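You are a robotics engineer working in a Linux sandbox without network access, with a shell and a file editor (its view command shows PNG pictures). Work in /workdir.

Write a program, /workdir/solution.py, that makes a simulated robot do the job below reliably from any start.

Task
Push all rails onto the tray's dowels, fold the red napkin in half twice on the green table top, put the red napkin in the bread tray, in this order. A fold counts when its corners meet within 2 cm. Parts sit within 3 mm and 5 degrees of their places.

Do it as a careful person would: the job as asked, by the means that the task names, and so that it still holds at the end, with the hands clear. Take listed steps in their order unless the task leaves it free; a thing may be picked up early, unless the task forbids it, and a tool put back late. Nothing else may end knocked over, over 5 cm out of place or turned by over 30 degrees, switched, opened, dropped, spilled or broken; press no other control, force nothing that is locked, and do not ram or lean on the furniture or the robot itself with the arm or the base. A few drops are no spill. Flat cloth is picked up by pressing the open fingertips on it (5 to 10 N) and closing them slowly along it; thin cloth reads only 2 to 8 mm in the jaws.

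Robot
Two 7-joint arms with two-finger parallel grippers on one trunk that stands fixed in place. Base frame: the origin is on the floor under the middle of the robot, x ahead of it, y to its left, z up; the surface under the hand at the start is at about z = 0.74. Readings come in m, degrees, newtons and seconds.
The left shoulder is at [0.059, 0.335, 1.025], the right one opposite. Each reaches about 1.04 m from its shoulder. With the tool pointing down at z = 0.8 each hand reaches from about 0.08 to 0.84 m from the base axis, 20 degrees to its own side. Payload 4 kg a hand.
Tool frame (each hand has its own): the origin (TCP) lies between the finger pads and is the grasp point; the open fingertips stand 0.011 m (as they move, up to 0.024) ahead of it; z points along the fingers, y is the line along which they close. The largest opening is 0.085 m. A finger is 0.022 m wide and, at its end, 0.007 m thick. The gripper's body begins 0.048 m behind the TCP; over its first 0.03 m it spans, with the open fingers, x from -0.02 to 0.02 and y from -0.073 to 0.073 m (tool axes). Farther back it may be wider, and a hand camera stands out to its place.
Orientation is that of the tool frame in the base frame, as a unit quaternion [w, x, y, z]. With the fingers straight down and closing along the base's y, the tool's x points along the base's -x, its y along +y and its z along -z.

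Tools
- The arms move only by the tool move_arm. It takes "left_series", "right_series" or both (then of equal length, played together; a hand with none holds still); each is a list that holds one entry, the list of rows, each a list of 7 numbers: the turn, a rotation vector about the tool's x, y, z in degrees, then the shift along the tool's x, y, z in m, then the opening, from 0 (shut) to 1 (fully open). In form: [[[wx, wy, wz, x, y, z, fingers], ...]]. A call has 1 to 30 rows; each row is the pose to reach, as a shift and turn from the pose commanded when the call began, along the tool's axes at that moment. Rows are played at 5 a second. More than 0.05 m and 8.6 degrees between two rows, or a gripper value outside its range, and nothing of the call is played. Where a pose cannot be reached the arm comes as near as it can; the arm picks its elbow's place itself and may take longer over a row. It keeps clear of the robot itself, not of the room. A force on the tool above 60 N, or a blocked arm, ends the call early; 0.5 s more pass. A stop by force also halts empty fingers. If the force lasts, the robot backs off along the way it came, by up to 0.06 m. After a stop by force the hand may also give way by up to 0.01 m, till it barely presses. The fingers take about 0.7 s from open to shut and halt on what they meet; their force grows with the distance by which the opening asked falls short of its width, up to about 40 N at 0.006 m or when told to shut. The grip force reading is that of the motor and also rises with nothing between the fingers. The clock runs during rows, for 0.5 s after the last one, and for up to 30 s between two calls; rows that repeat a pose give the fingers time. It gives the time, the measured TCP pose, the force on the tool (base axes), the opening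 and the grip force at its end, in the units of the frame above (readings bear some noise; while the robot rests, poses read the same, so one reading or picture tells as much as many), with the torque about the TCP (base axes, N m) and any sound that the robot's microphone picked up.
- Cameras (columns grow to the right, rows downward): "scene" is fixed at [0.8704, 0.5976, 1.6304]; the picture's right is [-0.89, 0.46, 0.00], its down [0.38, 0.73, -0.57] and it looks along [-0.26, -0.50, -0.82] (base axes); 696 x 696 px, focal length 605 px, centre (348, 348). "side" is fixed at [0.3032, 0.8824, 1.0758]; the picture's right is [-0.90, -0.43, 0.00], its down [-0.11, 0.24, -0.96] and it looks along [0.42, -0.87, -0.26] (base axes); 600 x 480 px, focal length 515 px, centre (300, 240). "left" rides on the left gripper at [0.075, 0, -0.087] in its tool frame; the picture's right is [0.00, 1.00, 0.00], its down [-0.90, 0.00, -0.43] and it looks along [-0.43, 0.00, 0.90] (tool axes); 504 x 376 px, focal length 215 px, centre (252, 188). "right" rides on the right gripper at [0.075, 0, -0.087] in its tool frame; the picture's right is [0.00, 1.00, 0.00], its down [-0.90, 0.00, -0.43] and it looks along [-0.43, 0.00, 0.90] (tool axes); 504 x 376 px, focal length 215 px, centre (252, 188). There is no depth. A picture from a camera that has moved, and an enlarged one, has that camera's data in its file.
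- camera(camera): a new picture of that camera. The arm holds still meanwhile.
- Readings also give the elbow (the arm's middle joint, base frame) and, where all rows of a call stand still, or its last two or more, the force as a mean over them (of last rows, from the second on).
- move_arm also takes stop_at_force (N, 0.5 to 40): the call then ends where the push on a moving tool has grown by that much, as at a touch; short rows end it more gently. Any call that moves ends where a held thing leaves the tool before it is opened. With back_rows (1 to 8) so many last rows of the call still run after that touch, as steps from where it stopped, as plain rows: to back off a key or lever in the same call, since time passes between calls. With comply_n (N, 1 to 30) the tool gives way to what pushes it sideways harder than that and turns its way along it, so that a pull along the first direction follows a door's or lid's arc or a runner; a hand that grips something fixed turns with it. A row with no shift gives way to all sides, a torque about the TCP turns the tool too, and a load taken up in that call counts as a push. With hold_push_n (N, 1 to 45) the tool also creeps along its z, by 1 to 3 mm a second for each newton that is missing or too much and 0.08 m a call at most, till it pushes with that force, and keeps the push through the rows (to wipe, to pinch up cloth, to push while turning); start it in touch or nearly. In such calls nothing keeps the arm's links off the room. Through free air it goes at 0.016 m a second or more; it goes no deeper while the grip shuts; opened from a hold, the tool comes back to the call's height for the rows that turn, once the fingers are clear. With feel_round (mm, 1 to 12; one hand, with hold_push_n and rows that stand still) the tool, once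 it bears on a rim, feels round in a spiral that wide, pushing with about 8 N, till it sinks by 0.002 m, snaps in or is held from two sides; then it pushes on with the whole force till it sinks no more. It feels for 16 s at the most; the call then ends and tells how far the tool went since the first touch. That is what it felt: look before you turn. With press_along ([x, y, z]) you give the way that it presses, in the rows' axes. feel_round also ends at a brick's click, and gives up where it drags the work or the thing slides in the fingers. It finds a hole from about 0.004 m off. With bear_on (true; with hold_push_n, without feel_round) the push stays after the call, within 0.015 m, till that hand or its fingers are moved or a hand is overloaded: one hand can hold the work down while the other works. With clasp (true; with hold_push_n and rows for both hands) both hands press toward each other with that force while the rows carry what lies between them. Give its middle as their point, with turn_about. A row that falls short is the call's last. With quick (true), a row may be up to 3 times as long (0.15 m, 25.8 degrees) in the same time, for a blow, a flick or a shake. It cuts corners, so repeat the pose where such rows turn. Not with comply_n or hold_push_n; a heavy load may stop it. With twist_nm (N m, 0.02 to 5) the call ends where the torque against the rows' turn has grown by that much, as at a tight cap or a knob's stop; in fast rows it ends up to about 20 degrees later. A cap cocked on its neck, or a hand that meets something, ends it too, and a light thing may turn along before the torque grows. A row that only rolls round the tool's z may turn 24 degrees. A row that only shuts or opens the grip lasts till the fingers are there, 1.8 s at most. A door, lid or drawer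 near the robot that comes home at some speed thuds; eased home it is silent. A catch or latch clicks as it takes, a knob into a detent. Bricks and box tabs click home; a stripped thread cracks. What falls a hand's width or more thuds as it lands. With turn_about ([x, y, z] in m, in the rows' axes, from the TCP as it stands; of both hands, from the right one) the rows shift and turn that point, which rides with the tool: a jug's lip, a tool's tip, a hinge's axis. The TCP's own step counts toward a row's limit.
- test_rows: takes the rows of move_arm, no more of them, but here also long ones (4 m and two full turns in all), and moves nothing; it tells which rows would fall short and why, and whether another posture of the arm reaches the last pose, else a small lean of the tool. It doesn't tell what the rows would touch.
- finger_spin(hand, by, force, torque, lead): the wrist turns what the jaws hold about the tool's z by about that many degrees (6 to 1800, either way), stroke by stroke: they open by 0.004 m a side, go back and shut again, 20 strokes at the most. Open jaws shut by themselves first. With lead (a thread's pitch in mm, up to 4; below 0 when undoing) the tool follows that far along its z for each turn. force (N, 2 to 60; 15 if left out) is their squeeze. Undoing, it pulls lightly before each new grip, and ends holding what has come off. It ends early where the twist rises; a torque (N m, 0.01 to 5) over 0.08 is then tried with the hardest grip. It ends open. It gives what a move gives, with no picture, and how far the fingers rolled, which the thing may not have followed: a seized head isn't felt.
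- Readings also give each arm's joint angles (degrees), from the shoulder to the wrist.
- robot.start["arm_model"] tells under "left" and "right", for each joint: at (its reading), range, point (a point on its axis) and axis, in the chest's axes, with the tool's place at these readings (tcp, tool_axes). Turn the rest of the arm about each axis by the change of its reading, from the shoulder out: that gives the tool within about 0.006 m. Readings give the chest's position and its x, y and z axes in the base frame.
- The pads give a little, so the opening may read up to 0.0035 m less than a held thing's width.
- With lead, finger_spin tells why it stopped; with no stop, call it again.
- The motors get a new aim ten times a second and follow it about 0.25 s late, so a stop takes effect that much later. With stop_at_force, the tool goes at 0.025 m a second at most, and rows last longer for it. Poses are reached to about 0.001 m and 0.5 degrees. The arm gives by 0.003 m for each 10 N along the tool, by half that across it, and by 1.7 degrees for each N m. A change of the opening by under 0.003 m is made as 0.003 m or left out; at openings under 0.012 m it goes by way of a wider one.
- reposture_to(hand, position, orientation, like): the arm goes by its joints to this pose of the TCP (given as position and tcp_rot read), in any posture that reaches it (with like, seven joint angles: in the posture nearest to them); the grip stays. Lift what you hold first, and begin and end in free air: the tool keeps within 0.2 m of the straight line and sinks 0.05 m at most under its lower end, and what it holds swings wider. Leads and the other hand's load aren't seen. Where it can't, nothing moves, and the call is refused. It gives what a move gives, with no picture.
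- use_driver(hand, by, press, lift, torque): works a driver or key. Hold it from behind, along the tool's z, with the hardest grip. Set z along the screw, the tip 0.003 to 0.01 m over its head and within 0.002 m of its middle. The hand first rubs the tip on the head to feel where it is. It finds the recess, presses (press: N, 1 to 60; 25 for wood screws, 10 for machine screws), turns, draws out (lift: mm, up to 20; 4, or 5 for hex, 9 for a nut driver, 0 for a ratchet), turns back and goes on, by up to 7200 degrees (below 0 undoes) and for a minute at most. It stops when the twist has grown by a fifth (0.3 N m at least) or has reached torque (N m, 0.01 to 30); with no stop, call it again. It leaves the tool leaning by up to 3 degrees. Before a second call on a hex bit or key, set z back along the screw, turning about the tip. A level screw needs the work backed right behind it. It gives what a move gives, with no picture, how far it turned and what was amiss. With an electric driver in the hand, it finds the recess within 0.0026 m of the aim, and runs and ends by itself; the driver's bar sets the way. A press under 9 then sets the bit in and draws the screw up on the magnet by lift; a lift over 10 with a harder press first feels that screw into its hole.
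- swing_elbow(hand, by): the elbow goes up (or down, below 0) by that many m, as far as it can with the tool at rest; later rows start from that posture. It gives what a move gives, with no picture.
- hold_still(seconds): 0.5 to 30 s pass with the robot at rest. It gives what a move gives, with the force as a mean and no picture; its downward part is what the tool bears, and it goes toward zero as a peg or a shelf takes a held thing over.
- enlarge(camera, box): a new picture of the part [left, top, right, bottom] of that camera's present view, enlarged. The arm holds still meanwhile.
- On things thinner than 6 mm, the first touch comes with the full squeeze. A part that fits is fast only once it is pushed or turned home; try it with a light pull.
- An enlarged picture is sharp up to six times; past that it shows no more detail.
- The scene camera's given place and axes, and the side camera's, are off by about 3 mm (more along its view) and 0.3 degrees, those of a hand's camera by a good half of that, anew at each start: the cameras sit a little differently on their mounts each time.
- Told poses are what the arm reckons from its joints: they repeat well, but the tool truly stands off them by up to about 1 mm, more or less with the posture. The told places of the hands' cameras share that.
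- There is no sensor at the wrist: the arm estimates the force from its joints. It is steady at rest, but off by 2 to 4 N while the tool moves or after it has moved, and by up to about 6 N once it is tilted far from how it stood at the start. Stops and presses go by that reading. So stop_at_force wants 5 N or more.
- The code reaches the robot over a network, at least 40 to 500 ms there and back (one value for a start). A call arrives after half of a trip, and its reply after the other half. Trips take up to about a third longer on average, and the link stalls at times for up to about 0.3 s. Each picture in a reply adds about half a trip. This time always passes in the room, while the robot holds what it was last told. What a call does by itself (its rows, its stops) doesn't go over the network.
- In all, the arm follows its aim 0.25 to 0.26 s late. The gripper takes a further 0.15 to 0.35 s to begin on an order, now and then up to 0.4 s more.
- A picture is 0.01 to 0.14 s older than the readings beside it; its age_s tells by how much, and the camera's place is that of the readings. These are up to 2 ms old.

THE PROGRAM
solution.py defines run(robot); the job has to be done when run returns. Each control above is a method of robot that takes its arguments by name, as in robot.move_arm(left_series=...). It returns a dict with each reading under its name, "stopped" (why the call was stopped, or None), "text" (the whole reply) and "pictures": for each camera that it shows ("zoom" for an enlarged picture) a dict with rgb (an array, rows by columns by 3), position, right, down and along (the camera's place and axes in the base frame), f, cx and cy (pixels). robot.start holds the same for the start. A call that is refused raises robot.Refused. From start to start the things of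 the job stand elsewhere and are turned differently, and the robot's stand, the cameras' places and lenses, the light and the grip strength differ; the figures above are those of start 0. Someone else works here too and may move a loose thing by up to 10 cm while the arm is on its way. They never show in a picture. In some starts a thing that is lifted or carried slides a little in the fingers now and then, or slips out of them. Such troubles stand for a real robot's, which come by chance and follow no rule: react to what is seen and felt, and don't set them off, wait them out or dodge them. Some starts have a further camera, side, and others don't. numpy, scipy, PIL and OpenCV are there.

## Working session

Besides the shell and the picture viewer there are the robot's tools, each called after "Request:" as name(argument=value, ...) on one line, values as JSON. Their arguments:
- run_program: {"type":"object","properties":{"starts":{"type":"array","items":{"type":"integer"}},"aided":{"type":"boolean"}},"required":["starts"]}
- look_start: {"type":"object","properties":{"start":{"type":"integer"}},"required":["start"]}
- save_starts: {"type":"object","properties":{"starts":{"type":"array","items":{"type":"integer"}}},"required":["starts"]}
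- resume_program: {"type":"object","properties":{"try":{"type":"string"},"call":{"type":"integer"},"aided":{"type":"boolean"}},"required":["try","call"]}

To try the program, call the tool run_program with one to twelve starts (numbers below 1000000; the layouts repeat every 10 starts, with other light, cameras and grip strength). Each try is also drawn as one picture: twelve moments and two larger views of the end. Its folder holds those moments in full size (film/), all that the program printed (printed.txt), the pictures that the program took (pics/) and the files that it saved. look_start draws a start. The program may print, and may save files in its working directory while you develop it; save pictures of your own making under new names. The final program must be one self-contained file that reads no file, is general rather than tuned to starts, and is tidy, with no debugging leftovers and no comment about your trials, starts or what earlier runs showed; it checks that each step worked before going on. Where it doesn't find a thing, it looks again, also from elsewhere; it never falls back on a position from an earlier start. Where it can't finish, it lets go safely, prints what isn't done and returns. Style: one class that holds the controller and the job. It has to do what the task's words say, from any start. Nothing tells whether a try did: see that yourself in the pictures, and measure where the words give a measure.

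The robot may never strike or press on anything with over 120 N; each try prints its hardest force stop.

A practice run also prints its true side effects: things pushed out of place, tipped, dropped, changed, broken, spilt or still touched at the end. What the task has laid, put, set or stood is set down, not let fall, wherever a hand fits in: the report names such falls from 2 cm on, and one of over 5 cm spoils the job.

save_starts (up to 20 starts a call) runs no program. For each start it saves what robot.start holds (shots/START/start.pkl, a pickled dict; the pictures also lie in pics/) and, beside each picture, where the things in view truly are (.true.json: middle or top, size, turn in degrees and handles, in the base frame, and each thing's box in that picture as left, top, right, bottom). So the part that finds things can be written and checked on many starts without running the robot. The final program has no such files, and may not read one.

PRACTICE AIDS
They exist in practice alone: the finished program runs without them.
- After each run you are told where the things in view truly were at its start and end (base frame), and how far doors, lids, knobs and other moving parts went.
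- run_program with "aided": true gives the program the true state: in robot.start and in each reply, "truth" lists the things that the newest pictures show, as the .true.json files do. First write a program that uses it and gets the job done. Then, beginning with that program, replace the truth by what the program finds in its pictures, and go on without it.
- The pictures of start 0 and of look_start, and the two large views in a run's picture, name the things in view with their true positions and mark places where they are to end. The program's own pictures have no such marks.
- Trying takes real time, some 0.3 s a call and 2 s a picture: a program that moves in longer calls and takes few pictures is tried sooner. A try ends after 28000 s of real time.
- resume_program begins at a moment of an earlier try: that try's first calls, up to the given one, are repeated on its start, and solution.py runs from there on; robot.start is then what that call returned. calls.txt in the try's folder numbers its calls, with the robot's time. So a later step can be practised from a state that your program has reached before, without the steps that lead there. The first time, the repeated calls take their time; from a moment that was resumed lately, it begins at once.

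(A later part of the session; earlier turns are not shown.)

```bash
cd /workdir; cat src/e_cloth.py
```

```text
    # ------------------------------------------------------------------ seeing the napkin

    @staticmethod
    def cloth_at(view, points):
        """At a 2-D array of points: 1 where a view shows cloth, -1 where none, 0 where it is blind."""
        return sample(np.where(view["gripper"], 0, 2 * view["napkin"] - 1), project(view, points))

    def view_napkin(self):
        """A picture from straight above the napkin's near edge; notes the cells that it covers."""
        for aside in (0.0, 0.0, -0.2, 0.0, 0.2, 0.0, 0.0):
            if self.napkin is None:
                views = self.survey(aside)
            else:
                hand, other = HANDS if self.napkin[1] > 0.12 else HANDS[::-1]
                above = np.r_[min(self.napkin[0], 0.7) - 0.012, self.napkin[1], self.table_z + 0.275]
                self.travel({hand: [self.rise(hand, 0.13), Way(above, tool(0, 25), 1.0)],
                             other: self.lookout(other)}, settle=1)
                views = [self.look(hand)]
            cloth = morph(self.mapped(views, "napkin", 0.003) > 0, cv2.MORPH_OPEN, 2)
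            self.cover = largest(cloth & morph(self.table, cv2.MORPH_DILATE, 25))
            points, expected = self.grid[self.cover], self.napkin
            self.napkin = np.r_[points[:, 0].min(), points[:, 1].mean()] if len(points) > 1000 else None
            if (expected is not None and self.napkin is not None
                    and (np.abs(self.napkin - expected) < [0.025, 0.06]).all()):
                return views[0]
        raise Setback("the napkin is not in view")

    def measure_bench(self):
        """The frame in which the napkin is worked: on the table's near edge, clear of the tray."""
        above = Way(np.array([0.49, 0.0, self.table_z + 0.25]), tool(0, 25), 1.0)
        self.travel({"left": self.lookout("left"), "right": [self.rise("right", 0.13), above]}, settle=1)
        view = self.look("right")
        x, y = np.meshgrid(np.arange(0.4, 0.65, 0.0005), np.arange(-0.1, 0.35, 0.005))
        green = sample(view["green"], project(view, np.stack([x, y, np.full_like(x, self.table_z)], -1)))
        step = np.diff(cv2.blur(cv2.blur(green, (21, 1)), (21, 1)), axis=1)
        clear = step.max(1) > 0.04
        x, y = x[0, np.argmax(step, axis=1)][clear], y[clear, 0]
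        if len(x) < 15:
            raise Setback("the table's edge cannot be made out")
        line = cv2.fitLine(np.float32(np.c_[x, y] * 1000), cv2.DIST_HUBER, 0, 0.01, 0.01).ravel()
        slope, y = line[0] / line[1], max(0.0, box_points(self.tray, *TRAY_SIZE[:2])[:, 1].max() + 0.21)
        self.bench = Pose(np.array([line[2] / 1000 + slope * (y - line[3] / 1000), y, self.table_z]),
                          turn(UP, -np.degrees(np.arctan(slope))))

    def fit_corner(self, view, point, inward, search):
        """The square corner near a point; `inward` is the heading of its bisector.

        Tells how well the outline fits, and how well the stripes of one of the napkin's own corners.
        """
        point = np.r_[point[:2], self.table_z + 0.002]
        for step, swing in ((search / 6, 4.0), (0.001, 1.5)):
            along, off = np.meshgrid(np.linspace(0.004, 0.036, 9), np.array([-3, -1.2, 1.2, 3]) * step)
            marks = np.stack([np.r_[along, off], np.r_[off, along], np.zeros((8, 9))], -1).reshape(-1, 3)
            places = point + step * np.c_[np.indices((13, 13)).reshape(2, -1).T - 6, np.zeros(169)]
            headings = inward + swing * np.arange(-4, 5)
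            cloth = self.cloth_at(view, np.vstack([places[:, None] + marks @ turn(UP, heading - 45).T
                                                   for heading in headings]))
            scores = (cloth * np.sign(marks[:, :2].min(1))).mean(1)
            best = int(np.argmax(scores))
            point, inward = places[best % 169], headings[best // 169]
        inside = np.stack([*np.meshgrid(*[np.arange(0.002, 0.052, 0.001)] * 2), np.zeros((50, 50))], -1)
        stripes = np.exp(-(wrap(inside[..., :2] - STRIPE, STRIPE_PITCH) / 0.003) ** 2).max(-1)
        redness = sample(view["redness"], project(view, point + inside @ turn(UP, inward - 45).T))
        pattern = cv2.matchTemplate(-redness, np.float32(stripes[4:-4, 4:-4]), cv2.TM_CCOEFF_NORMED)
        return Corner(point, inward, scores[best], pattern.max())

    def trace_outline(self):
        """Points round the napkin, the share of cloth about each, and the heading to that cloth."""
        rings, _ = cv2.findContours(np.uint8(self.cover), cv2.RETR_EXTERNAL, cv2.CHAIN_APPROX_NONE)
        ring = max(rings, key=len)[:, 0]
        kernel, offsets = disc(10) / disc(10).sum(), np.indices((21, 21)) - 10
        share, x, y = (cv2.filter2D(np.float32(self.cover), -1, kernel * weight)[ring[:, 1], ring[:, 0]]
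                       for weight in (1, *offsets))
        points = self.grid[ring[:, 1], ring[:, 0]] + self.table_z * UP
        return points, share, np.degrees(np.arctan2(y, x))

    def outline_tips(self, bluntest):
        """The places where the napkin's outline stands out, the sharpest first."""
        points, share, inward = self.trace_outline()
        tips = []
        for i in np.argsort(share):
            if share[i] < bluntest and all(np.linalg.norm(points[i] - tip.p) > 0.025 for tip in tips):
                tips.append(Corner(points[i], inward[i]))
        return tips

    def own_corners(self, view):
        """The napkin's own corners that lie flat and free, the clearest first."""
        corners = (self.fit_corner(view, tip.p, tip.inward, 0.012) for tip in self.outline_tips(0.42))
        return sorted((corner for corner in corners if corner.fit > 0.8 and corner.pattern > 0.52),
                      key=lambda corner: -corner.pattern)

    def hem_likeness(self, view, points, inward):
        """Along the outline, how clearly the stripe that borders a hem runs beside it."""
        depths = np.arange(0.003, 0.031, 0.001)
        lines = points[:, None] + 0.002 * UP + depths[:, None] * np.array([*map(level, inward)])[:, None]
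        redness = sample(view["redness"], project(view, lines))
        redness = uniform_filter1d(redness, 17, axis=0, mode="wrap")
        stripe = redness[:, np.abs(depths - STRIPE + 0.001) < 0.005].min(1)
        flanks = np.minimum(redness[:, :4].max(1), redness[:, depths > STRIPE + 0.009].min(1))
        return np.clip((flanks - stripe - 0.05) / 0.2, 0, 1)

    def hem_ends(self, view, corner):
        """Along both hems from a corner: the length that is seen, and the tip in which it ends."""
        points, share, inward = self.trace_outline()
        likeness = self.hem_likeness(view, points, inward) - np.clip(5 * (share - 0.6), 0, 1)
        start = np.argmin(np.linalg.norm(points - corner.p, axis=1))
        for sense in (1, -1):
            walk = (start + sense * np.arange(0, len(points) // 2, 3)) % len(points)
            steps = np.r_[0, np.linalg.norm(np.diff(points[walk], axis=0), axis=1)]
            notches = np.maximum.accumulate(np.maximum(share[walk] - 0.6, 0))
            merit = np.cumsum(steps * (likeness[walk] - 0.12)) - 0.15 * share[walk] - 0.3 * notches
            if self.half_open():
                merit -= np.abs((points[walk] - corner.p) @ turn(UP, corner.inward - 45))[:, :2].min(1)
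            spans = np.linalg.norm(points[walk] - corner.p, axis=1)
            fitting = (np.cumsum(steps) < NAPKIN) & (spans > 0.14)
            if fitting.any():
                i = walk[fitting][np.argmax(merit[fitting])]
                yield merit[fitting].max(), corner, Corner(points[i], inward[i])

    def half_open(self):
        return self.cover.sum() * CELL ** 2 > 0.42 * NAPKIN ** 2

    def lies_open(self, view):
        """Whether the napkin lies spread out, with both corners of its near hem flat and free."""
        ends = self.next_hem(0)
        corners = [] if ends is None else self.own_corners(view)
        return bool(corners) and all(min(np.linalg.norm(corner.p - end) for corner in corners) < 0.02
                                     for end in ends)

    def next_hem(self, folds):
        """The left and right end of the hem to grip next; None unless the shape fits so many folds.

        Of the napkin folded twice that is its last crease, which holds all layers together.
        """
        points = self.grid[self.cover][:, :2]
        box = np.c_[cv2.boxPoints(cv2.minAreaRect(np.float32(points))), np.full(4, self.table_z)]
        facing, hems = level(self.crease if folds == 2 else 20), []
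        for ends in permutations(box, 2):
            hem = hem_between(*ends)
            size = np.linalg.norm(ends[0] - ends[1]), 2 * hem.R[:, 0] @ (box.mean(0) - hem.p)
            if (all(least < side < most for side, (least, most) in zip(size, SHAPES[folds]))
                    and len(points) * CELL ** 2 > 0.85 * np.prod(size) and (folds or hem.R[0, 0] > 0.7)):
                hems.append(ends)
        return max(hems, key=lambda ends: hem_between(*ends).R[:, 0] @ facing, default=None)

    def lies_smooth(self, view, hem):
        """Whether the stripes run evenly along and across a hem, as they do not on a rucked layer."""
        points = self.grid[morph(self.cover, cv2.MORPH_ERODE, 3)] + (self.table_z + 0.004) * UP
        redness = sample(view["redness"], project(view, points[None]))[0]
        stripes = np.maximum(np.median(redness) - redness, 0)
        stripes -= stripes.mean()
        waves = np.array([[hem.R @ level(axis + skew) / (STRIPE_PITCH * scale)
                           for skew in np.linspace(-6, 6, 9) for scale in np.linspace(0.94, 1.02, 5)]
                          for axis in (0, 90)])
        evenness = np.abs(np.exp(2j * np.pi * waves @ points.T) @ stripes).max(1)
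        return evenness.min() > 0.24 * np.abs(stripes).sum()

    def count_folds(self, view):
        """Keep the count of folds while the napkin looks so; else it is 0 if open, or None."""
        ends = None if self.folds is None else self.next_hem(self.folds)
        if ends is None or self.folds and not self.lies_smooth(view, hem_between(*ends)):
            self.folds = 0 if self.lies_open(view) else None

    def check_cloth(self, hand, point):
        """Make sure, by a hand's camera, that the cloth about a point still lies as it was seen."""
        near = np.linalg.norm(self.grid[..., :2] - point[:2], axis=-1) < 0.055
        seen = self.cloth_at(self.look(hand), self.grid[near][None] + (self.table_z + 0.004) * UP)[0]
        parts = morph(self.cover, cv2.MORPH_ERODE, 2), ~morph(self.cover, cv2.MORPH_DILATE, 4)
        inside, outside = (seen[part[near]].sum() / max(np.abs(seen[part[near]]).sum(), 1)
                           for part in parts)
        if inside < 0.45 or outside > -0.8:
            raise Setback("the napkin is no longer where it was seen")

    # ------------------------------------------------------------------ handling the napkin

    @staticmethod
    def hem_ways(frame, hold, places):
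        """Ways for hands that hold a hem, through places: its x and z in a frame, lean, opening."""
        def way(grip, x, z, lean, opening=None):
            R = frame.R @ turn([0, -1, 0], lean) @ grip.R
            return Way(frame.p + frame.R @ (grip.p + [x, 0, z]) - TIP * R[:, 2], R, opening)

        return {hand: [way(grip, *place) for place in places] for hand, grip in hold.items()}

    def carry(self, frame, places, **options):
        """Move the held hem through places, and make sure that it is still held."""
        self.travel(self.hem_ways(frame, self.hold, places), **options)
        if min(map(self.gap, self.hold)) < EMPTY:
            raise Setback("the napkin has " + SLIPPED)

    def release(self, frame, places, **options):
        paths, self.hold = self.hem_ways(frame, self.hold, places), {}
        self.play(paths, **options)
        self.napkin = frame.p[:2] + [places[0][0], 0]

    def touch(self, hand, depth):
        """Lower fingertips that are within `depth` of the cloth until they bear on it."""
        if not self.shift(hand, -(depth + 0.01) * UP, step=0.005, stop_at_force=6):
            raise Setback("the fingers felt nothing under them")

    def pinch_pose(self, hand, corner):
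        """The pose that pinches a corner across its bisector, leaning as little as reach allows."""
        heading = 135 * SIDE[hand] + wrap(corner.inward + 45 * SIDE[hand])
        if heading * SIDE[hand] > 150:
            heading -= 180 * SIDE[hand]
        spot = corner.p + 0.022 * level(corner.inward)
        for lean in (0, 15, -15, 30, -30, 40, -40) if spot[0] > self.bench.p[0] + 0.015 else ():
            R = tool(heading, lean)
            p = spot - TIP * R[:, 2]
            if self.spare_reach(hand, p + 0.075 * UP, R) > 0:
                return Pose(p, R)
        return None

    def pinch(self, plan):
        """Press the open fingertips on each hand's corner, close them slowly along it, and lift it."""
        poses = {hand: self.pinch_pose(hand, corner) for hand, corner in plan.items()}
        self.travel({hand: [self.rise(hand, 0.11), Way(poses[hand].p + 0.075 * UP, poses[hand].R, 0.55)]
                     if hand in plan else self.lookout(hand) for hand in HANDS}, settle=1)
        for hand, corner in plan.items():
            self.check_cloth(hand, corner.p)
            clear = 0.05 if self.inside_tray(corner.p, 0.04) else 0.018
            self.move(hand, poses[hand].p + clear * UP)
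            self.touch(hand, clear)
        for hand, (_, R) in poses.items():
            self.move(hand, opening=0.0, rows=10, hold_push_n=8, press_along=[*map(float, -R[2])])
            if self.gap(hand) < EMPTY:
                raise Setback("the pinch caught no cloth")
            heading = 135 if R[:, 0] @ level(plan[hand].inward) < 0 else -45
            self.hold[hand] = Pose(np.zeros(3), tool(heading * SIDE[hand], 10, -90 * SIDE[hand]))
        self.play({hand: [Way(self.aim[hand].p + 0.12 * UP)] for hand in plan}, step=0.04)

    def stretch(self):
        """Hang the napkin from both hands, and draw it taut between them."""
        half = min(0.1, np.linalg.norm(self.aim["left"].p - self.aim["right"].p) / 2)
        for hand, grip in self.hold.items():
            grip.p[:] = 0.02, half * SIDE[hand], 0
        self.carry(self.bench, [(0.04, 0.34, 0)], step=0.04, settle=1)
        before = self.aim["left"].p - self.aim["right"].p
        self.play({hand: [Way(self.aim[hand].p + (0.152 - half) * SIDE[hand] * self.bench.R[:, 1])]
                   for hand in HANDS}, step=0.005, stop_at_force=6)
        self.aim = {hand: self.pose(hand) for hand in HANDS}
        gained = (self.aim["left"].p - self.aim["right"].p - before) @ self.bench.R[:, 1]
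        for hand, grip in self.hold.items():
            grip.p[1] += SIDE[hand] * (gained - 0.014) / 2

    def draw_in(self, frame):
        """Hang the held hem before the table and draw the cloth in over the edge, which lays it flat."""
        self.carry(frame, [(0.0, 0.38, 0), (-0.11, 0.38, 0)], step=0.035, settle=2)
< truncated lines 250-262 >
....hold}
        self.draw_in(frame)
        self.carry(frame, [(x, 0.02, lean)], step=0.03)
        self.release(frame, [(x, 0.02, lean, 0.5), (x - 0.02, 0.1, lean)], rows=3)
        self.napkin = self.bench.p[:2] + [0.1, 0]

    def pinch_plans(self, view):
        """Corners for the hands to hang the napkin from, those most likely to open it first.

        Layers that stay together when both hands hang them, part when they hang from one.
        """
        def apart(pair):
            return np.abs(pair[0].p - pair[1].p)

        corners, tips = self.own_corners(view), self.outline_tips(0.52)[:6]
        hems = [hem for corner in corners for hem in self.hem_ends(view, corner)]
        pairs = [*sorted(combinations(corners, 2), key=lambda pair: max(pair[0].p[0], pair[1].p[0])),
                 *(hem[1:] for hem in sorted(hems, key=lambda hem: -hem[0]))]
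        if self.stretches > 3 or self.next_hem(1) or self.next_hem(2):
            pairs = []
        elif self.stretches:
            pairs += sorted(combinations(tips, 2), key=lambda pair: apart(pair) @ [1, -2, 0])
        plans = [dict(zip(HANDS, sorted(pair, key=lambda corner: -corner.p[1]))) for pair in pairs
                 if apart(pair)[1] > max(0.125, 0.8 * apart(pair)[0])
                 and np.linalg.norm(apart(pair)) < NAPKIN + 0.012]
        plans += [{HANDS[int(corner.p[1] < 0)]: corner}
                  for corner in corners + sorted(tips, key=lambda tip: tip.p[0])]
        return [plan for plan in plans if all(self.pinch_pose(*item) for item in plan.items())]

    def spread(self, view, attempt):
        """Pinch the napkin up, hang it and lay it out."""
        plans = self.pinch_plans(view)
        if not plans:
            raise Setback("the napkin lies out of reach")
        self.pinch(plans[attempt // 2 % len(plans)])
        if len(self.hold) == 2:
            self.stretch()
        self.stretches, self.draped = (self.stretches + 1 if len(self.hold) == 2 else 0), False
        self.lay_out()

    def press(self, places, R, opening):
        """Set each hand's fingertips down on its place on the napkin."""
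        self.travel({hand: [self.rise(hand, 0.1), Way(places[hand] + 0.08 * UP, R, opening),
                            Way(places[hand] + 0.045 * UP)]
                     if hand in places else self.lookout(hand) for hand in HANDS})
        for hand in places:
            self.touch(hand, 0.03)

    def slide(self, paths):
        """Slide the pressing fingertips level through ways, and lift them off."""
        for hand, ways in paths.items():
            z = self.aim[hand].p[2] - 0.002
            ways[:] = [Way(np.r_[p[:2], z], R) for p, R, _ in (Way(self.aim[hand].p), *ways)]
        self.play(paths, step=0.015, settle=1)
        self.play({hand: [Way(self.aim[hand].p + 0.07 * UP)] for hand in paths})

    def drag(self, hem, x):
        """Press on the napkin and slide it until its hem lies along the table's edge, x inside it."""
        goal = shifted(self.bench, x)
        angle = wrap(heading_of(goal.R[:, 0]) - heading_of(hem.R[:, 0]))
        if self.folds == 0:
            places, opening = {hand: shifted(hem, 0.06, 0.12 * SIDE[hand]).p for hand in HANDS}, 0.5
        else:
            ahead = 0.06 if x < 0 else NAPKIN / 2 / self.folds
            places, opening = {HANDS[int(hem.p[1] < 0.03)]: shifted(hem, ahead).p}, 1.0
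        if self.folds == 1:
            angle += np.clip(angle, -TWIST_LAG, TWIST_LAG)
        R = tool(-angle / 2, 10)
        self.press(places, R, opening)
        parts = np.linspace(0, angle, int(abs(angle) / 8) + 2)[int(self.folds == 0):]
        motion = compose(goal, inverse(hem))
        self.slide({hand: [Way(compose(motion, self.aim[hand]).p, turn(UP, part) @ R) for part in parts]
                    for hand in places})
        self.napkin, self.crease = goal.p[:2], 0.0

    def drape(self, view):
        """Slide a side that is folded in over the table's edge, where it falls open, and back.

        False unless the napkin lies half open, in reach, and with just one free corner at the front.
        """
        corners = [corner for corner in self.own_corners(view) if 15 < abs(wrap(corner.inward)) < 75]
        if len(corners) != 1 or not self.half_open():
            return False
        corner, = corners
        side, R = -1 if wrap(corner.inward) < 0 else 1, tool(0, 25)
        frame = Pose(np.r_[corner.p[:2], self.table_z], turn(UP, corner.inward - 45 * side))
        near, far, apart = HANDS[side > 0], HANDS[side < 0], np.array([0.15, 0.13 * side, 0])
        spots = {near: shifted(frame, 0.04, 0.04 * side).p, far: shifted(frame, 0.19, 0.17 * side).p}
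        places = {hand: spot - TIP * R[:, 2] * [1, 1, 0] for hand, spot in spots.items()}
        if (sample(self.cover, cells([list(spots.values())])).min() < 1
                or self.spare_reach(far, places[far] + 0.08 * UP, R) < 0):
            return False
        self.draped = True
        self.press(places, R, 0.0)
        paths = {near: [], far: []}
        for x, y, angle in DRAPE:
            p = shifted(self.bench, x, 0.03 + y * side).p
            paths[far].append(Way(p))
            paths[near].append(Way(p - self.bench.R @ turn(UP, angle * side) @ apart))
        self.slide(paths)
        self.napkin = self.bench.p[:2] + [0.06, 0.03]
        return True

    def scoop(self, hem, width, grips, splay):
        """Grip an overhanging hem by its faces: one finger lifts it, the other closes on it from above.

        `grips` gives each hand's place along the hem.
        """
        def jaws(x, z, opening):
            """The place that puts the lower fingertip at x and z."""
            across, back = opening * JAW / 2, 0.013 * opening ** 2
            return x + (across + back) * np.sqrt(0.5), z + (across - back) * np.sqrt(0.5), 45, opening

        middle = compose(inverse(self.bench), hem).p[1]
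        hold = {hand: Pose(np.array([0, middle + y, 0]), tool(90 * SIDE[hand], -splay))
                for hand, y in grips.items()}
        paths = self.hem_ways(self.bench, hold, [jaws(-0.035, 0.06, 0.9)])
        self.travel({hand: [self.rise(hand, 0.11), *paths[hand]] if hand in hold else self.lookout(hand)
                     for hand in HANDS}, settle=1)
        for hand in hold:
            self.check_cloth(hand, hem.p + SIDE[hand] * width / 2 * hem.R[:, 1])
        self.travel(self.hem_ways(self.bench, hold, [jaws(-0.03, -0.03, 0.9)]))
        under = [jaws(x, z, 0.9) for x, z in ((-0.001, -0.03), (-0.001, -0.002), (0.003, 0.003))]
        self.play(self.hem_ways(self.bench, hold, under), step=0.012, settle=1)
        self.play(self.hem_ways(self.bench, hold, [jaws(0.003, 0.003, opening)
                                                   for opening in np.linspace(0.75, 0, 6)]), settle=1)
        if min(map(self.gap, hold)) < 2 * EMPTY:
            raise Setback("the jaws did not close on the hem")
        frame = compose(inverse(hem), self.bench)
        self.hold = {hand: compose(frame, Pose(grip.p + [0.003, 0, 0], grip.R))
                     for hand, grip in hold.items()}
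        self.carry(hem, [(0.0, 0.04, 45)], step=0.02)

    def lower_hem(self, guess, width, search):
        """The frame of the hem that lies on the table below the held one, by both hands' cameras."""
        corners = [self.fit_corner(self.look(hand), shifted(guess, 0, SIDE[hand] * width / 2).p,
                                   heading_of(guess.R[:, 0]) - 45 * SIDE[hand], search)
                   for hand in HANDS]
        if (min(corner.fit for corner in corners) < 0.5
                or abs(np.linalg.norm(corners[0].p - corners[1].p) - width) > 0.02):
            raise Setback("the lower edge does not lie flat")
        return hem_between(*(np.r_[corner.p[:2], self.table_z] for corner in corners))

    def fold(self, hem, width):
        """Hang the napkin from a hem, lay its lower half down and bring the hem onto the lower edge.

        The way back follows the line on which the upper layer hangs slack and drags nothing.
        """
        splay = 17 if self.folds else -150 * self.bench.p[1]
        self.scoop(hem, width, {hand: SIDE[hand] * (width / 2 - 0.024) for hand in HANDS}, splay)
        bunched = max(map(self.gap, HANDS)) > BUNCHED
        self.carry(self.bench, [(0.017, 0.2, 25)], step=0.04)
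        if bunched:
            raise Setback("the hem is bunched in the jaws")
        self.draw_in(self.bench)
        lower = shifted(self.bench, 0.06)
        self.carry(lower, [(0.135, 0.15, 10)], step=0.025, settle=1)
        lower = self.lower_hem(lower, width, 0.042)
        self.carry(lower, [(0.115, 0.145, 25), (0.065, 0.095, 35)], step=0.025, settle=1)
        lower = self.lower_hem(lower, width, 0.021)
        low = 0.019 if self.folds else 0.016
        self.carry(lower, [(0.05, 0.078, 45), (0.016, 0.042, 45), (0.004, low, 45)],
                   step=0.015, settle=1)
        self.release(lower, [*[(0.004, low, 45, 0.17)] * 3, (-0.036, low + 0.012, 45),
                             (-0.041, 0.1, 45)], step=0.015)
        self.view_napkin()
        ends = self.next_hem(self.folds + 1)
        if ends is None or np.ptp(self.grid[self.cover] @ lower.R[:, 0]) > NAPKIN / 2 + 0.011:
            raise Setback("the fold's corners do not meet")
        self.folds, self.crease = self.folds + 1, 180.0

    def compartment(self):
        """The frame on the floor of the napkin's compartment, its x away from the robot."""
        return Pose(self.tray.p + self.tray.R @ [TRAY_INSIDE, 0, TRAY_SIZE[2] / 2],
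                    turn(UP, wrap(heading_of(self.tray.R[:, 0]), 180)))

    def inside_tray(self, points, margin):
        frame = self.compartment()
        return (np.abs((points - frame.p) @ frame.R)[..., :2] < np.add([0.111, 0.116], margin)).all(-1)

    def lies_in_tray(self):
        """Whether a view from above the tray shows the napkin in its compartment, and still folded."""
        if not self.on_tray(np.r_[self.napkin, self.table_z]):
            return False
        points = self.grid[largest(self.mapped([self.view_tray()], "napkin", TRAY_TOP + 0.004) > 0)]
        if len(points) < 1000:
            return False
        sides = cv2.minAreaRect(np.float32(points[:, :2]))[1]
        return self.inside_tray(points, 0.02).mean() > 0.95 and 0.125 < min(sides) and max(sides) < 0.19

    def put_in_tray(self, hem, width):
        """Draw the folded napkin by its crease: round to the tray, over its side and into it.

        Its loose end trails all the way; hung from one hand, its layers would part and pleat.
        """
        self.view_tray()
        self.scoop(hem, width, {"right": 0.0}, -11)
        pivot = shifted(hem, 0.105)
        for angle, radius in ((0, 0.1), (35, 0.11), (70, 0.12), (105, 0.135)):
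            self.crease = angle
            self.carry(Pose(pivot.p, turn(UP, angle) @ pivot.R), [(-radius, 0.07, 40)], step=0.015)
        middle, R = self.compartment()
        frame, self.crease = Pose(middle, turn(UP, 90) @ R), heading_of(R[:, 1])
        self.carry(frame, [(0.15, 0.09, 35), (0.04, 0.08, 30), (-0.03, 0.055, 22), (-0.068, 0.02, 18)],
                   step=0.015, settle=1)
        self.release(frame, [(-0.068, 0.02, 18, 0.25)] * 3 + [(-0.093, 0.08, 18)], step=0.015)

    def let_go_of_napkin(self):
        """Lay down cloth that is still held, and open and raise the hands."""
        self.aim = {hand: self.pose(hand) for hand in HANDS}
        self.hold = {hand: grip for hand, grip in self.hold.items() if self.gap(hand) >= EMPTY}
        height = min((self.aim[hand].p[2] - self.table_z for hand in self.hold), default=0.0)
        if self.folds == 2 and height > 0.04:
            self.shift("right", (0.04 - height) * UP, step=0.005, stop_at_force=6)
        elif height > 0.08:
            for hand in set(HANDS) - set(self.hold):
                self.travel({hand: self.lookout(hand)})
            self.lay_out()
        self.hold = {}
        paths = {hand: [Way(p + 0.003 * UP, opening=max(self.opening[hand], 0.4)),
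                        Way(p + 0.003 * UP - R[:, 2] * [0.056, 0.056, 0.016])]
                 for hand, (p, R) in self.aim.items() if p[2] < self.table_z + 0.08}
        if paths:
            self.play(paths, step=0.015, rows=3)

    def work_hem(self, view, ends, attempt):
        """Bring a hem over the table's edge, or, once it is there, fold or carry the napkin by it.

        Corners that stand out over the edge droop and look short; there the outline counts.
        """
        outline = hem_between(*ends)
        heading = heading_of(outline.R[:, 0])
        ends = np.array([[*self.fit_corner(view, end, heading - 45 * side, 0.012).p[:2], self.table_z]
                         for end, side in zip(ends, (1, -1))])
        hem, width = hem_between(*ends), np.linalg.norm(ends[0] - ends[1])
        inside = (ends - self.bench.p) @ self.bench.R[:, 0]
        if inside.max() < 0.002 or self.folds == 1:
            hem = shifted(outline, 0.0015, outline.R[:, 1] @ (hem.p - outline.p))
        (x, y, _), R = compose(inverse(self.bench), hem)
        askew, overhang = abs(heading_of(R[:, 0])), OVERHANG[self.folds] - 0.003 * (attempt % 2)
        if (inside.max() < 0.002 and abs(x + overhang - 0.001) < 0.005 and abs(y) < 0.02
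                and width / 2 * np.radians(askew) < 0.008):
            (self.fold if self.folds < 2 else self.put_in_tray)(hem, width)
        elif inside.min() > 0 and askew < 15:
            self.drag(hem, -overhang)
        else:
            self.drag(hem, 0.035)
            if inside.max() < 0.002:
                raise Setback("the hem did not stand out evenly")

    def fold_and_place_napkin(self):
        """Look at the napkin and do what its state calls for, until it lies folded in the tray."""
        failures, upset = 0, False
        for _ in range(45):
            try:
                if upset:
                    self.let_go_of_napkin()
                    self.travel({hand: self.lookout(hand) for hand in HANDS})
                    upset = False
                if self.bench is None:
                    self.view_tray()
                    self.measure_bench()
                view = self.view_napkin()
                if self.folds == 2 and self.lies_in_tray():
                    return
                if (self.cover & footprint(self.tray, *TRAY_SIZE[:2])).any():
                    self.folds, self.draped = None, True
                else:
                    self.count_folds(view)
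                if self.folds is not None:
                    self.work_hem(view, self.next_hem(self.folds), failures)
                elif self.draped or not self.drape(view):
                    self.spread(view, failures)
                    failures = 0
            except Setback as setback:
                print("Once more:", setback)
                failures, upset = failures + 1, True
        raise Setback("the napkin does not lie folded in the tray")
```

```bash
cd /workdir; cat tools/stats.py; cat dev/mess.py; cat dev/full.py; ls runs | tail -40
```

```text
"""tools/stats.py RUNS...: scoop gaps and corner offsets after folds and at the end"""
import sys,re,ast,glob,os,numpy as np
np.set_printoptions(precision=1,suppress=True,linewidth=200)
F2=[];END=[]
for d in sorted(sum([glob.glob(f'/workdir/runs/{r}*') for r in sys.argv[1:]],[])):
    L=open(d+'/log.txt').read().split('\n'); out=[]; 
    for i,l in enumerate(L):
        m=re.match(r'     gaps \[(.*?)\]',l)
        if m and any('> scoop' in x for x in L[max(0,i-12):i]): out.append('g'+'/'.join('%.1f'%(float(x)*1000) for x in m[1].split(',') if float(x)<0.05))
        if l.startswith('  < view_napkin'):
            folds=int(L[i+1].split()[-1]); c=np.array(ast.literal_eval(re.search(r'(\[\[.*\]\])',L[i+2])[1]),float)
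            D=np.linalg.norm(c[:,None]-c,axis=-1)
            if folds==0:
                out.append('F1:%s'%np.sort(D[np.triu_indices(4,1)])[:2].round().astype(int))
            else:
                o=np.argsort(c[:,2]+0); 
                out.append('F2:%d'%D.max()); f2=c
    ends=[l for l in L if 'napkin [[' in l]
    c=np.array(ast.literal_eval(re.search(r'(\[\[.*\]\])',ends[-1])[1]),float); D=np.linalg.norm(c[:,None]-c,axis=-1)
    # pairs of the first fold are the two pairs with the least distance
    best=min([((0,1),(2,3)),((0,2),(1,3)),((0,3),(1,2))],key=lambda q:abs(f2[q[0][0],2]-f2[q[0][1],2])+abs(f2[q[1][0],2]-f2[q[1][1],2]))
    lo,hi=sorted(best,key=lambda q:f2[list(q),2].mean())
    a=(f2[list(hi)].mean(0)-f2[list(lo)].mean(0))[:2]; b=(c[list(hi)].mean(0)-c[list(lo)].mean(0))[:2]
    if D.max()<30: F2.append(a); END.append(b)
    print(os.path.basename(d)[:12].ljust(12),' '.join(out),'end:%d'%D.max(),'top-low',a,b)
print('F2',np.mean(F2,0),np.std(F2,0),'END',np.mean(END,0),np.std(END,0))
# practise recovery: some starts reject a good fold, some begin with a one-hand hang
_left.update(spread=11, drag=22, fold=7, put_in_tray=3)
_mode = [None]
_fold, _plans = Job.fold, Job.pinch_plans
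def _fold2(self, *a):
    _fold(self, *a)
    if _mode[0] == self.folds: _mode[0] = None; self.folds = None; self.draped = True; print("Forced rejection")
def _plans2(self, view):
    plans = _plans(self, view)
    if _mode[0] == 0: _mode[0] = None; print("Forced one hand"); return [p for p in plans if len(p) == 1][::-1]
    return plans
Job.fold, Job.pinch_plans = _fold2, _plans2
def _main(job):
    key = int(abs(sum(job.robot.start["pictures"]["scene"]["position"])) * 1e4)
    _mode[0] = (0, 1, 0, 1, 2)[key % 5]; print("Mode", _mode[0])
    job.run()
_carry = Job.carry
def _carry2(self, frame, places, **k):
    _carry(self, frame, places, **k)
    if self.folds is not None and places[-1][1] < 0.05: print("      carried", places[-1], "gaps", [self.gap(h) for h in HANDS])
Job.carry = _carry2
_left.update(spread=7, drag=14, fold=6, put_in_tray=3)
081_start114
081_start116
082_start106
083_start106
084_start120
084_start121
084_start122
084_start123
084_start124
084_start125
084_start126
084_start127
084_start128
084_start129
084_start134
084_start136
085_start200
085_start201
085_start202
085_start203
085_start204
085_start205
085_start206
085_start207
085_start208
085_start209
085_start214
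085_start219
086_start123
087_start123
088_start123
089_start123
091_start140
091_start141
091_start142
091_start144
091_start145
091_start148
091_start154
091_start159
```

```bash
cd /workdir; python3 tools/stats.py runs/084_* 2>&1 | tail -40; echo; python3 tools/stats.py runs/091_* 2>&1 | tail -40
```

```text
numpy/_core/fromnumeric.py:3860: RuntimeWarning: Mean of empty slice.
  return _methods._mean(a, axis=axis, dtype=dtype,
numpy/_core/_methods.py:144: RuntimeWarning: invalid value encountered in scalar divide
  ret = ret.dtype.type(ret / rcount)
numpy/_core/_methods.py:222: RuntimeWarning: Degrees of freedom <= 0 for slice
  ret = _var(a, axis=axis, dtype=dtype, out=out, ddof=ddof,
numpy/_core/_methods.py:180: RuntimeWarning: invalid value encountered in divide
  arrmean = um.true_divide(arrmean, div, out=arrmean,
numpy/_core/_methods.py:214: RuntimeWarning: invalid value encountered in scalar divide
  ret = ret.dtype.type(ret / rcount)
F2 nan nan END nan nan

numpy/_core/fromnumeric.py:3860: RuntimeWarning: Mean of empty slice.
  return _methods._mean(a, axis=axis, dtype=dtype,
numpy/_core/_methods.py:144: RuntimeWarning: invalid value encountered in scalar divide
  ret = ret.dtype.type(ret / rcount)
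numpy/_core/_methods.py:222: RuntimeWarning: Degrees of freedom <= 0 for slice
  ret = _var(a, axis=axis, dtype=dtype, out=out, ddof=ddof,
numpy/_core/_methods.py:180: RuntimeWarning: invalid value encountered in divide
  arrmean = um.true_divide(arrmean, div, out=arrmean,
numpy/_core/_methods.py:214: RuntimeWarning: invalid value encountered in scalar divide
  ret = ret.dtype.type(ret / rcount)
F2 nan nan END nan nan
```

```bash
cd /workdir; python3 tools/stats.py 081 084 2>&1 | tail -40; echo; python3 tools/stats.py 091 2>&1 | tail -40; cat dev/trace.py
```

```text
081_start100 g1.5/1.5 F1:[4 4] g1.9/1.9 F2:7 g2.7 end:8 top-low [-2.  -2.5] [-4.5  1. ]
081_start101 g1.6/1.6 F1:[1 4] g1.9/1.9 F2:7 g2.9 end:8 top-low [-4.  -4.5] [-5.   1.5]
081_start102 g1.6/1.6 F1:[2 7] g1.9/1.9 F2:7 g2.9 end:10 top-low [-4. -4.] [-6.   4.5]
081_start103 g1.6/1.6 F1:[3 3] g2.0/2.0 F2:8 g2.4 end:8 top-low [ 0.  -0.5] [-1.   1.5]
081_start104 g1.5/1.5 F1:[3 3] g1.9/1.9 F2:14 g2.3 end:12 top-low [-3.5 -7.5] [-8.  3.]
081_start105 g1.4/1.4 F1:[2 4] g2.2/2.2 F2:10 g2.9 end:11 top-low [-4. -7.] [-8.   3.5]
081_start106 g1.5/1.5 F1:[3 7] g2.0/2.0 F2:9 end:7 top-low [-5.5 -3.5] [4.5 3. ]
081_start107 g1.6/1.6 F1:[3 7] g1.9/1.9 F2:9 g3.2 end:7 top-low [-1.5 -4.5] [-3.5  1. ]
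081_start108 g1.5/1.5 F1:[1 3] g2.0/2.0 F2:9 g2.7 end:10 top-low [-3. -6.] [-7.  4.]
081_start109 g1.6/1.6 F1:[2 4] g2.0/2.0 F2:6 g3.1 end:7 top-low [0.5 0.5] [ 0.5 -3. ]
081_start114 g1.5/1.5 F1:[1 3] g2.1/2.1 F2:7 g2.5 end:4 top-low [-2. -5.] [-3.  -0.5]
081_start116 g1.5/1.5 F1:[2 2] g2.1/2.1 F2:7 end:6 top-low [-6.5 -3. ] [5.5 3. ]
084_start120 g1.7/1.7 F1:[4 4] g2.0/2.0 F2:9 g2.8 end:10 top-low [-5. -4.] [-6.  5.]
084_start121 g1.8/1.8 F1:[2 3] g2.1/2.1 F2:6 g2.8 end:8 top-low [-2.5 -3.5] [-5.   3.5]
084_start122 g1.6/1.6 F1:[4 4] g1.9/1.9 F2:10 g11.2 end:14 top-low [-5.5 -5.5] [-8.5  5. ]
084_start123 g1.6/1.6 F1:[3 4] g1.9/1.9 g1.6/1.6 F1:[3 4] g1.9/1.9 F2:13 g3.2 end:13 top-low [1.  0.5] [0. 0.]
084_start124 g1.6/1.6 F1:[3 8] g2.0/2.0 F2:9 g2.4 end:9 top-low [-5.  -5.5] [-5.5  4.5]
084_start125 g1.6/1.6 F1:[3 3] g1.9/1.9 F2:10 g3.2 end:13 top-low [-6. -5.] [-8.  5.]
084_start126 g1.6/1.6 F1:[4 5] g2.0/2.0 F2:12 g2.7 end:9 top-low [-8.5 -7.5] [-6.5  5. ]
084_start127 g1.7/1.7 F1:[1 4] g2.0/2.0 F2:6 g2.7 end:8 top-low [-2. -4.] [-4.5  1. ]
084_start128 g1.7/1.7 F1:[2 2] g2.0/2.0 F2:10 g2.9 end:5 top-low [-6.  0.] [0. 1.]
084_start129 g1.6/1.6 F1:[1 4] g2.0/2.0 F2:6 g2.9 end:7 top-low [ 0.  -4.5] [-4.5  1.5]
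084_start134 g1.6/1.6 F1:[2 7] g2.0/2.0 F2:12 g2.4 end:4 top-low [-7. -4.] [-1.   1.5]
084_start136 g1.5/1.5 F1:[3 4] g2.1/2.1 F2:11 g2.9 end:9 top-low [-9.5 -1. ] [-3.5  5.5]
F2 [-3.8 -3.8] [2.7 2.3] END [-3.7  2.5] [3.7 2.1]

091_start140 g1.5/1.5 F1:[5 7] g1.9/1.9 F2:7 g1.5/1.5 F1:[16 19] end:350 top-low [2.5 1.5] [-173.5   20. ]
091_start141  end:358 top-low [2.5 1.5] [ 83.5 -77. ]
091_start142 g1.7/1.7 F1:[2 3] end:395 top-low [2.5 1.5] [ 60.  307.5]
091_start144 g1.5/1.5 F1:[ 6 12] g1.5/1.5 F1:[11 15] g1.9/1.9 F2:20 g2.7 end:20 top-low [ 7.5 -5.5] [  2.  -15.5]
091_start145 g1.5/1.5 F1:[7 9] g1.5/1.5 F1:[3 8] g2.1/2.1 F2:11 g2.5 end:8 top-low [-1.   0.5] [1.  1.5]
091_start148 g1.8/1.8 F1:[2 7] g2.1/2.1 F2:4 end:319 top-low [1.  2.5] [-184.5    2. ]
091_start154 g1.6/1.6 F1:[ 9 10] g1.9/1.9 F2:13 g2.6 end:15 top-low [-0.5 -4.5] [-6.5  3.5]
091_start159 g2.0/1.6 F1:[7 8] g1.6/1.6 F1:[10 12] g2.0/2.0 F2:12 g2.8 end:13 top-low [ 0. -5.] [-5.5  1.5]
F2 [ 1.5 -3.6] [3.5 2.4] END [-2.2 -2.2] [3.8 7.7]


# ======================= development tracing (not part of the final file)
import time as _time, functools as _ft, traceback as _tb
np.set_printoptions(precision=4, suppress=True, linewidth=220)
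import sys as _sys, builtins as _bi
_log = open("log.txt", "w")
_count = [0, 14]
def print(*a, **k):
    _bi.print(*a, file=_log, flush=True)
    if a and isinstance(a[0], str) and a[0][:1].isupper():
        _count[0] += a[0].startswith("Once more")
        if _count[0] <= 5 or not a[0].startswith("Once more"): _bi.print(str(" ".join(map(str, a))).replace("; the commanded pose is now the measured one", "")[:130])
        if _count[0] > _count[1] and a[0].startswith("Once more"): raise RuntimeError("too many setbacks")
def _swivel(out, h):
    w, x, y, z = out[h + "_tcp_rot"]; R = Rotation.from_quat([x, y, z, w]).as_matrix()
    a = unit(np.array(out[h + "_position"]) - WRIST * R[:, 2] - SHOULDER[h]); e = np.array(out[h + "_elbow"]) - SHOULDER[h]
    left = unit(np.cross(UP, a)); up = np.cross(a, left)
    return np.degrees(np.arctan2(SIDE[h] * e @ left, e @ up))
class _Spy:
    def __init__(s, r):
        s.job = None; s._r = r; s.start = r.start; s.Refused = r.Refused; s.n = 0; s.t = r.start.get("time", 0); s.truth = r.start.get("truth"); s.last = r.start
    def __getattr__(s, name):
        f = getattr(s._r, name)
        def g(**k):
            if s.job is not None: _states[s.n] = _snap(s.job)
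            s.n += 1
            try: out = f(**k)
            except s.Refused as e:
                print("      refused [%d]" % s.n, name, e); raise
            s.t = out.get("time", s.t)
            if out.get("truth") is not None: s.truth = out["truth"]
            if name in ("swing_elbow", "reposture_to"):
                print("      %s [%d] %s t=%.1f" % (name, s.n, k["hand"], s.t), *["%s %.0f" % (h, _swivel(out, h)) for h in HANDS], out[k["hand"] + "_position"], out[k["hand"] + "_joint angles"], out["stopped"])
            if name == "move_arm":
                s.last = out
                print("      swivel [%d]" % s.n, *["%s %.0f" % (h, _swivel(out, h)) for h in HANDS], *[out[h + "_joint angles"][4:] for h in HANDS])
                extra = [l for l in out["text"].split("\n") if l and not l.startswith(("stop", "time", "left_", "right_", "chest", "left joints", "right joints"))]
                if out["stopped"] or extra: print("      [%d] %s %s" % (s.n, (out["stopped"] or "").split("; the commanded")[0].replace("stopped in ", "").replace("the force on the tool changed by as much as was asked", "touch")[:110], str(extra)[:260] if extra else ""))
            return out
        return g
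def _fmt(x):
    if isinstance(x, Pose):
        e = Rotation.from_matrix(x.R).as_euler("ZYX", degrees=True)
        return "P(%s|%s)" % (np.round(x.p, 4), np.round(e, 1))
    if isinstance(x, dict): return "view" if "rgb" in x else "{%s}" % ", ".join("%s: %s" % (k, _fmt(v)) for k, v in x.items())
    if isinstance(x, (list, tuple)): return "(" + ", ".join(_fmt(i) for i in x[:8]) + ")"
    if isinstance(x, np.ndarray): return str(np.round(x, 4)) if x.size < 13 else "arr%s" % (x.shape,)
    if isinstance(x, float): return "%.4f" % x
    return str(x)
_depth = [0]
_left = dict(spread=5, drag=12, fold=5, put_in_tray=3)
def _wrap(name):
    f = getattr(Job, name)
    @_ft.wraps(f)
    def g(self, *a, **k):
        pad = "  " * _depth[0]
        _left[name] = _left.get(name, 999) - 1
        if _left[name] < 0: raise RuntimeError("dev limit on " + name)
        if name in _ENTER: print("%s> %s %s  [call %d t=%.0f]" % (pad, name, _fmt(a)[:200], self.robot.n, self.robot.t))
        _depth[0] += 1; t0 = _time.process_time()
        try:
            r = f(self, *a, **k)
        except Setback as e:
            print("%s! %s: %s [call %d]" % (pad, name, e, self.robot.n)); raise
        finally:
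            _depth[0] -= 1
        if r is not None or name not in _ENTER: print("%s< %s = %s [call %d cpu %.1f]" % (pad, name, _fmt(r)[:600], self.robot.n, _time.process_time() - t0))
        if name in _AFTER: _AFTER[name](self, pad, r, *a)
        return r
    setattr(Job, name, g)
def _true(self, name):
    return [t for t in (self.robot.truth or []) if name in t["name"] and "centre" in t]
def _tray(self, pad, r, *a):
    t = _true(self, "bread tray")
    if t and self.tray is not None: print(pad, "  tray", _fmt(self.tray), "err mm", np.round((self.tray.p - t[0]["centre"])[:2] * 1000, 1), "true yaw", t[0]["yaw"], "tilt", t[0]["tilt"], "table_z %.4f" % self.table_z)
def _rails(self, pad, r, *a):
    print(pad, "  true:", [(t["name"][0], t["centre"], t["yaw"], t["tilt"]) for t in _true(self, "rail")])
def _push(self, pad, r, goal):
    print(pad, '  off goal mm', np.round((self.pose('right').p - goal.p) * 1000, 1), self.now['right_ft_force'])
_ENTER = set("measure_tray slide_tray draw_tray_near put_tray_back pick_rail lay_rail fetch_rail seat_rail rescue_rail hand_over push_rail draw_off_dowel".split())
_AFTER = dict(find_tray=_tray, track_tray=_tray, measure_tray=_tray, find_rails=_rails, check_slots=lambda self, pad, r, *a: (print(pad, '  seated', self.seated), _rails(self, pad, r)), push_rail=_push, rescue_rail=_rails)
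def _napkin(self, pad, r=None, *a):
    if self.robot.truth is None: return
    t = [t for t in self.robot.truth if "own_corners" in t]
    if t:
        c = np.array(t[0]["own_corners"]); d = np.linalg.norm(c[:, None] - c, axis=-1) * 1000
        print(pad, "  napkin", str(np.round(c * 1000).astype(int).tolist()).replace(" ", ""), "open", t[0]["lies_open"], "pairs", np.sort(d[np.triu_indices(4, 1)]).astype(int))
def _viewed(self, pad, r, *a):
    sides = np.sort(cv2.minAreaRect(np.float32(self.grid[self.cover][:, :2]))[1])
    print(pad, "  sides", sides, "fill %.2f" % (self.cover.sum() * CELL ** 2 / sides.prod()), "folds", self.folds); _napkin(self, pad)
def _gaps(self, pad, r, *a): print(pad, "  gaps", [self.gap(h) for h in HANDS], _fmt(self.hold))
_ENTER |= set("spread drape stretch pinch lay_out drag scoop fold put_in_tray".split())
_AFTER.update(view_napkin=_viewed, scoop=_gaps, pinch=_gaps, measure_bench=lambda self, pad, r: print(pad, "  bench", _fmt(self.bench)),
              lies_open=lambda *a: None, own_corners=lambda *a: None, lies_in_tray=lambda *a: None)
_fit = Job.fit_corner
def _fit_corner(self, view, point, inward, search):
    r = _fit(self, view, point, inward, search)
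    if search > 0.02: print("      lower corner", _fmt(r)); _napkin(self, "    ")
    return r
Job.fit_corner = _fit_corner
for _n in sorted(_ENTER | set(_AFTER) | set("calibrate fit_body find_hole rail_in_hand free_place".split())):
    if hasattr(Job, _n): _wrap(_n)
import pickle as _pk, zlib as _zl, base64 as _b64
_states = {}
def _snap(job):
    return _zl.compress(_pk.dumps({k: _plain(v) for k, v in vars(job).items() if k not in ("robot", "now", "grid")}), 1)
def _plain(v):
    if isinstance(v, tuple): return ("#", type(v).__name__, [_plain(i) for i in v])
    if isinstance(v, list): return [_plain(i) for i in v]
    if isinstance(v, dict): return {k: _plain(i) for k, i in v.items()}
    return v
def _rich(v):
    if isinstance(v, tuple): return tuple(map(_rich, v[2])) if v[1] == "tuple" else globals()[v[1]](*map(_rich, v[2]))
    if isinstance(v, list): return [_rich(i) for i in v]
    if isinstance(v, dict): return {k: _rich(i) for k, i in v.items()}
    return v
_RESUME = None
def _P(p, e): return Pose(np.array(p, float), Rotation.from_euler("ZYX", e, degrees=True).as_matrix())
def run(robot):
    job = Job(_Spy(robot)); job.robot.job = job
    if _RESUME:
        job.robot.n = _RESUME[0]
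        vars(job).update(_rich(_pk.loads(_zl.decompress(_b64.b64decode(_RESUME[1])))))
    try:
        _main(job)
    except Exception:
        print("Crash", _tb.format_exc()[-140:]); _tb.print_exc(file=_log)
    _states[job.robot.n] = _snap(job); _pk.dump(_states, open("state.pkl", "wb"))
    print("END call", job.robot.n, "t", job.robot.t)
def _main(job):
    job.run()
_AFTER["calibrate"] = lambda self, pad, r, hand: print(pad, "mount", hand, self.mount[hand].p * 1000, self.calibrated)
_misfit = Job.tray_misfit
def _misfit2(self, view):
    r = _misfit(self, view)
    if view["camera"] == "scene" or r > 0.001: print("      misfit", view["camera"], "%.4f" % r)
    return r
Job.tray_misfit = _misfit2
_release = Job.release
def _release2(self, *a, **k):
    _release(self, *a, **k)
    if self.folds == 2: print("      elbow", self.now["right_elbow"], self.now["right_joint angles"], self.now["right_ft_force"])
Job.release = _release2
```

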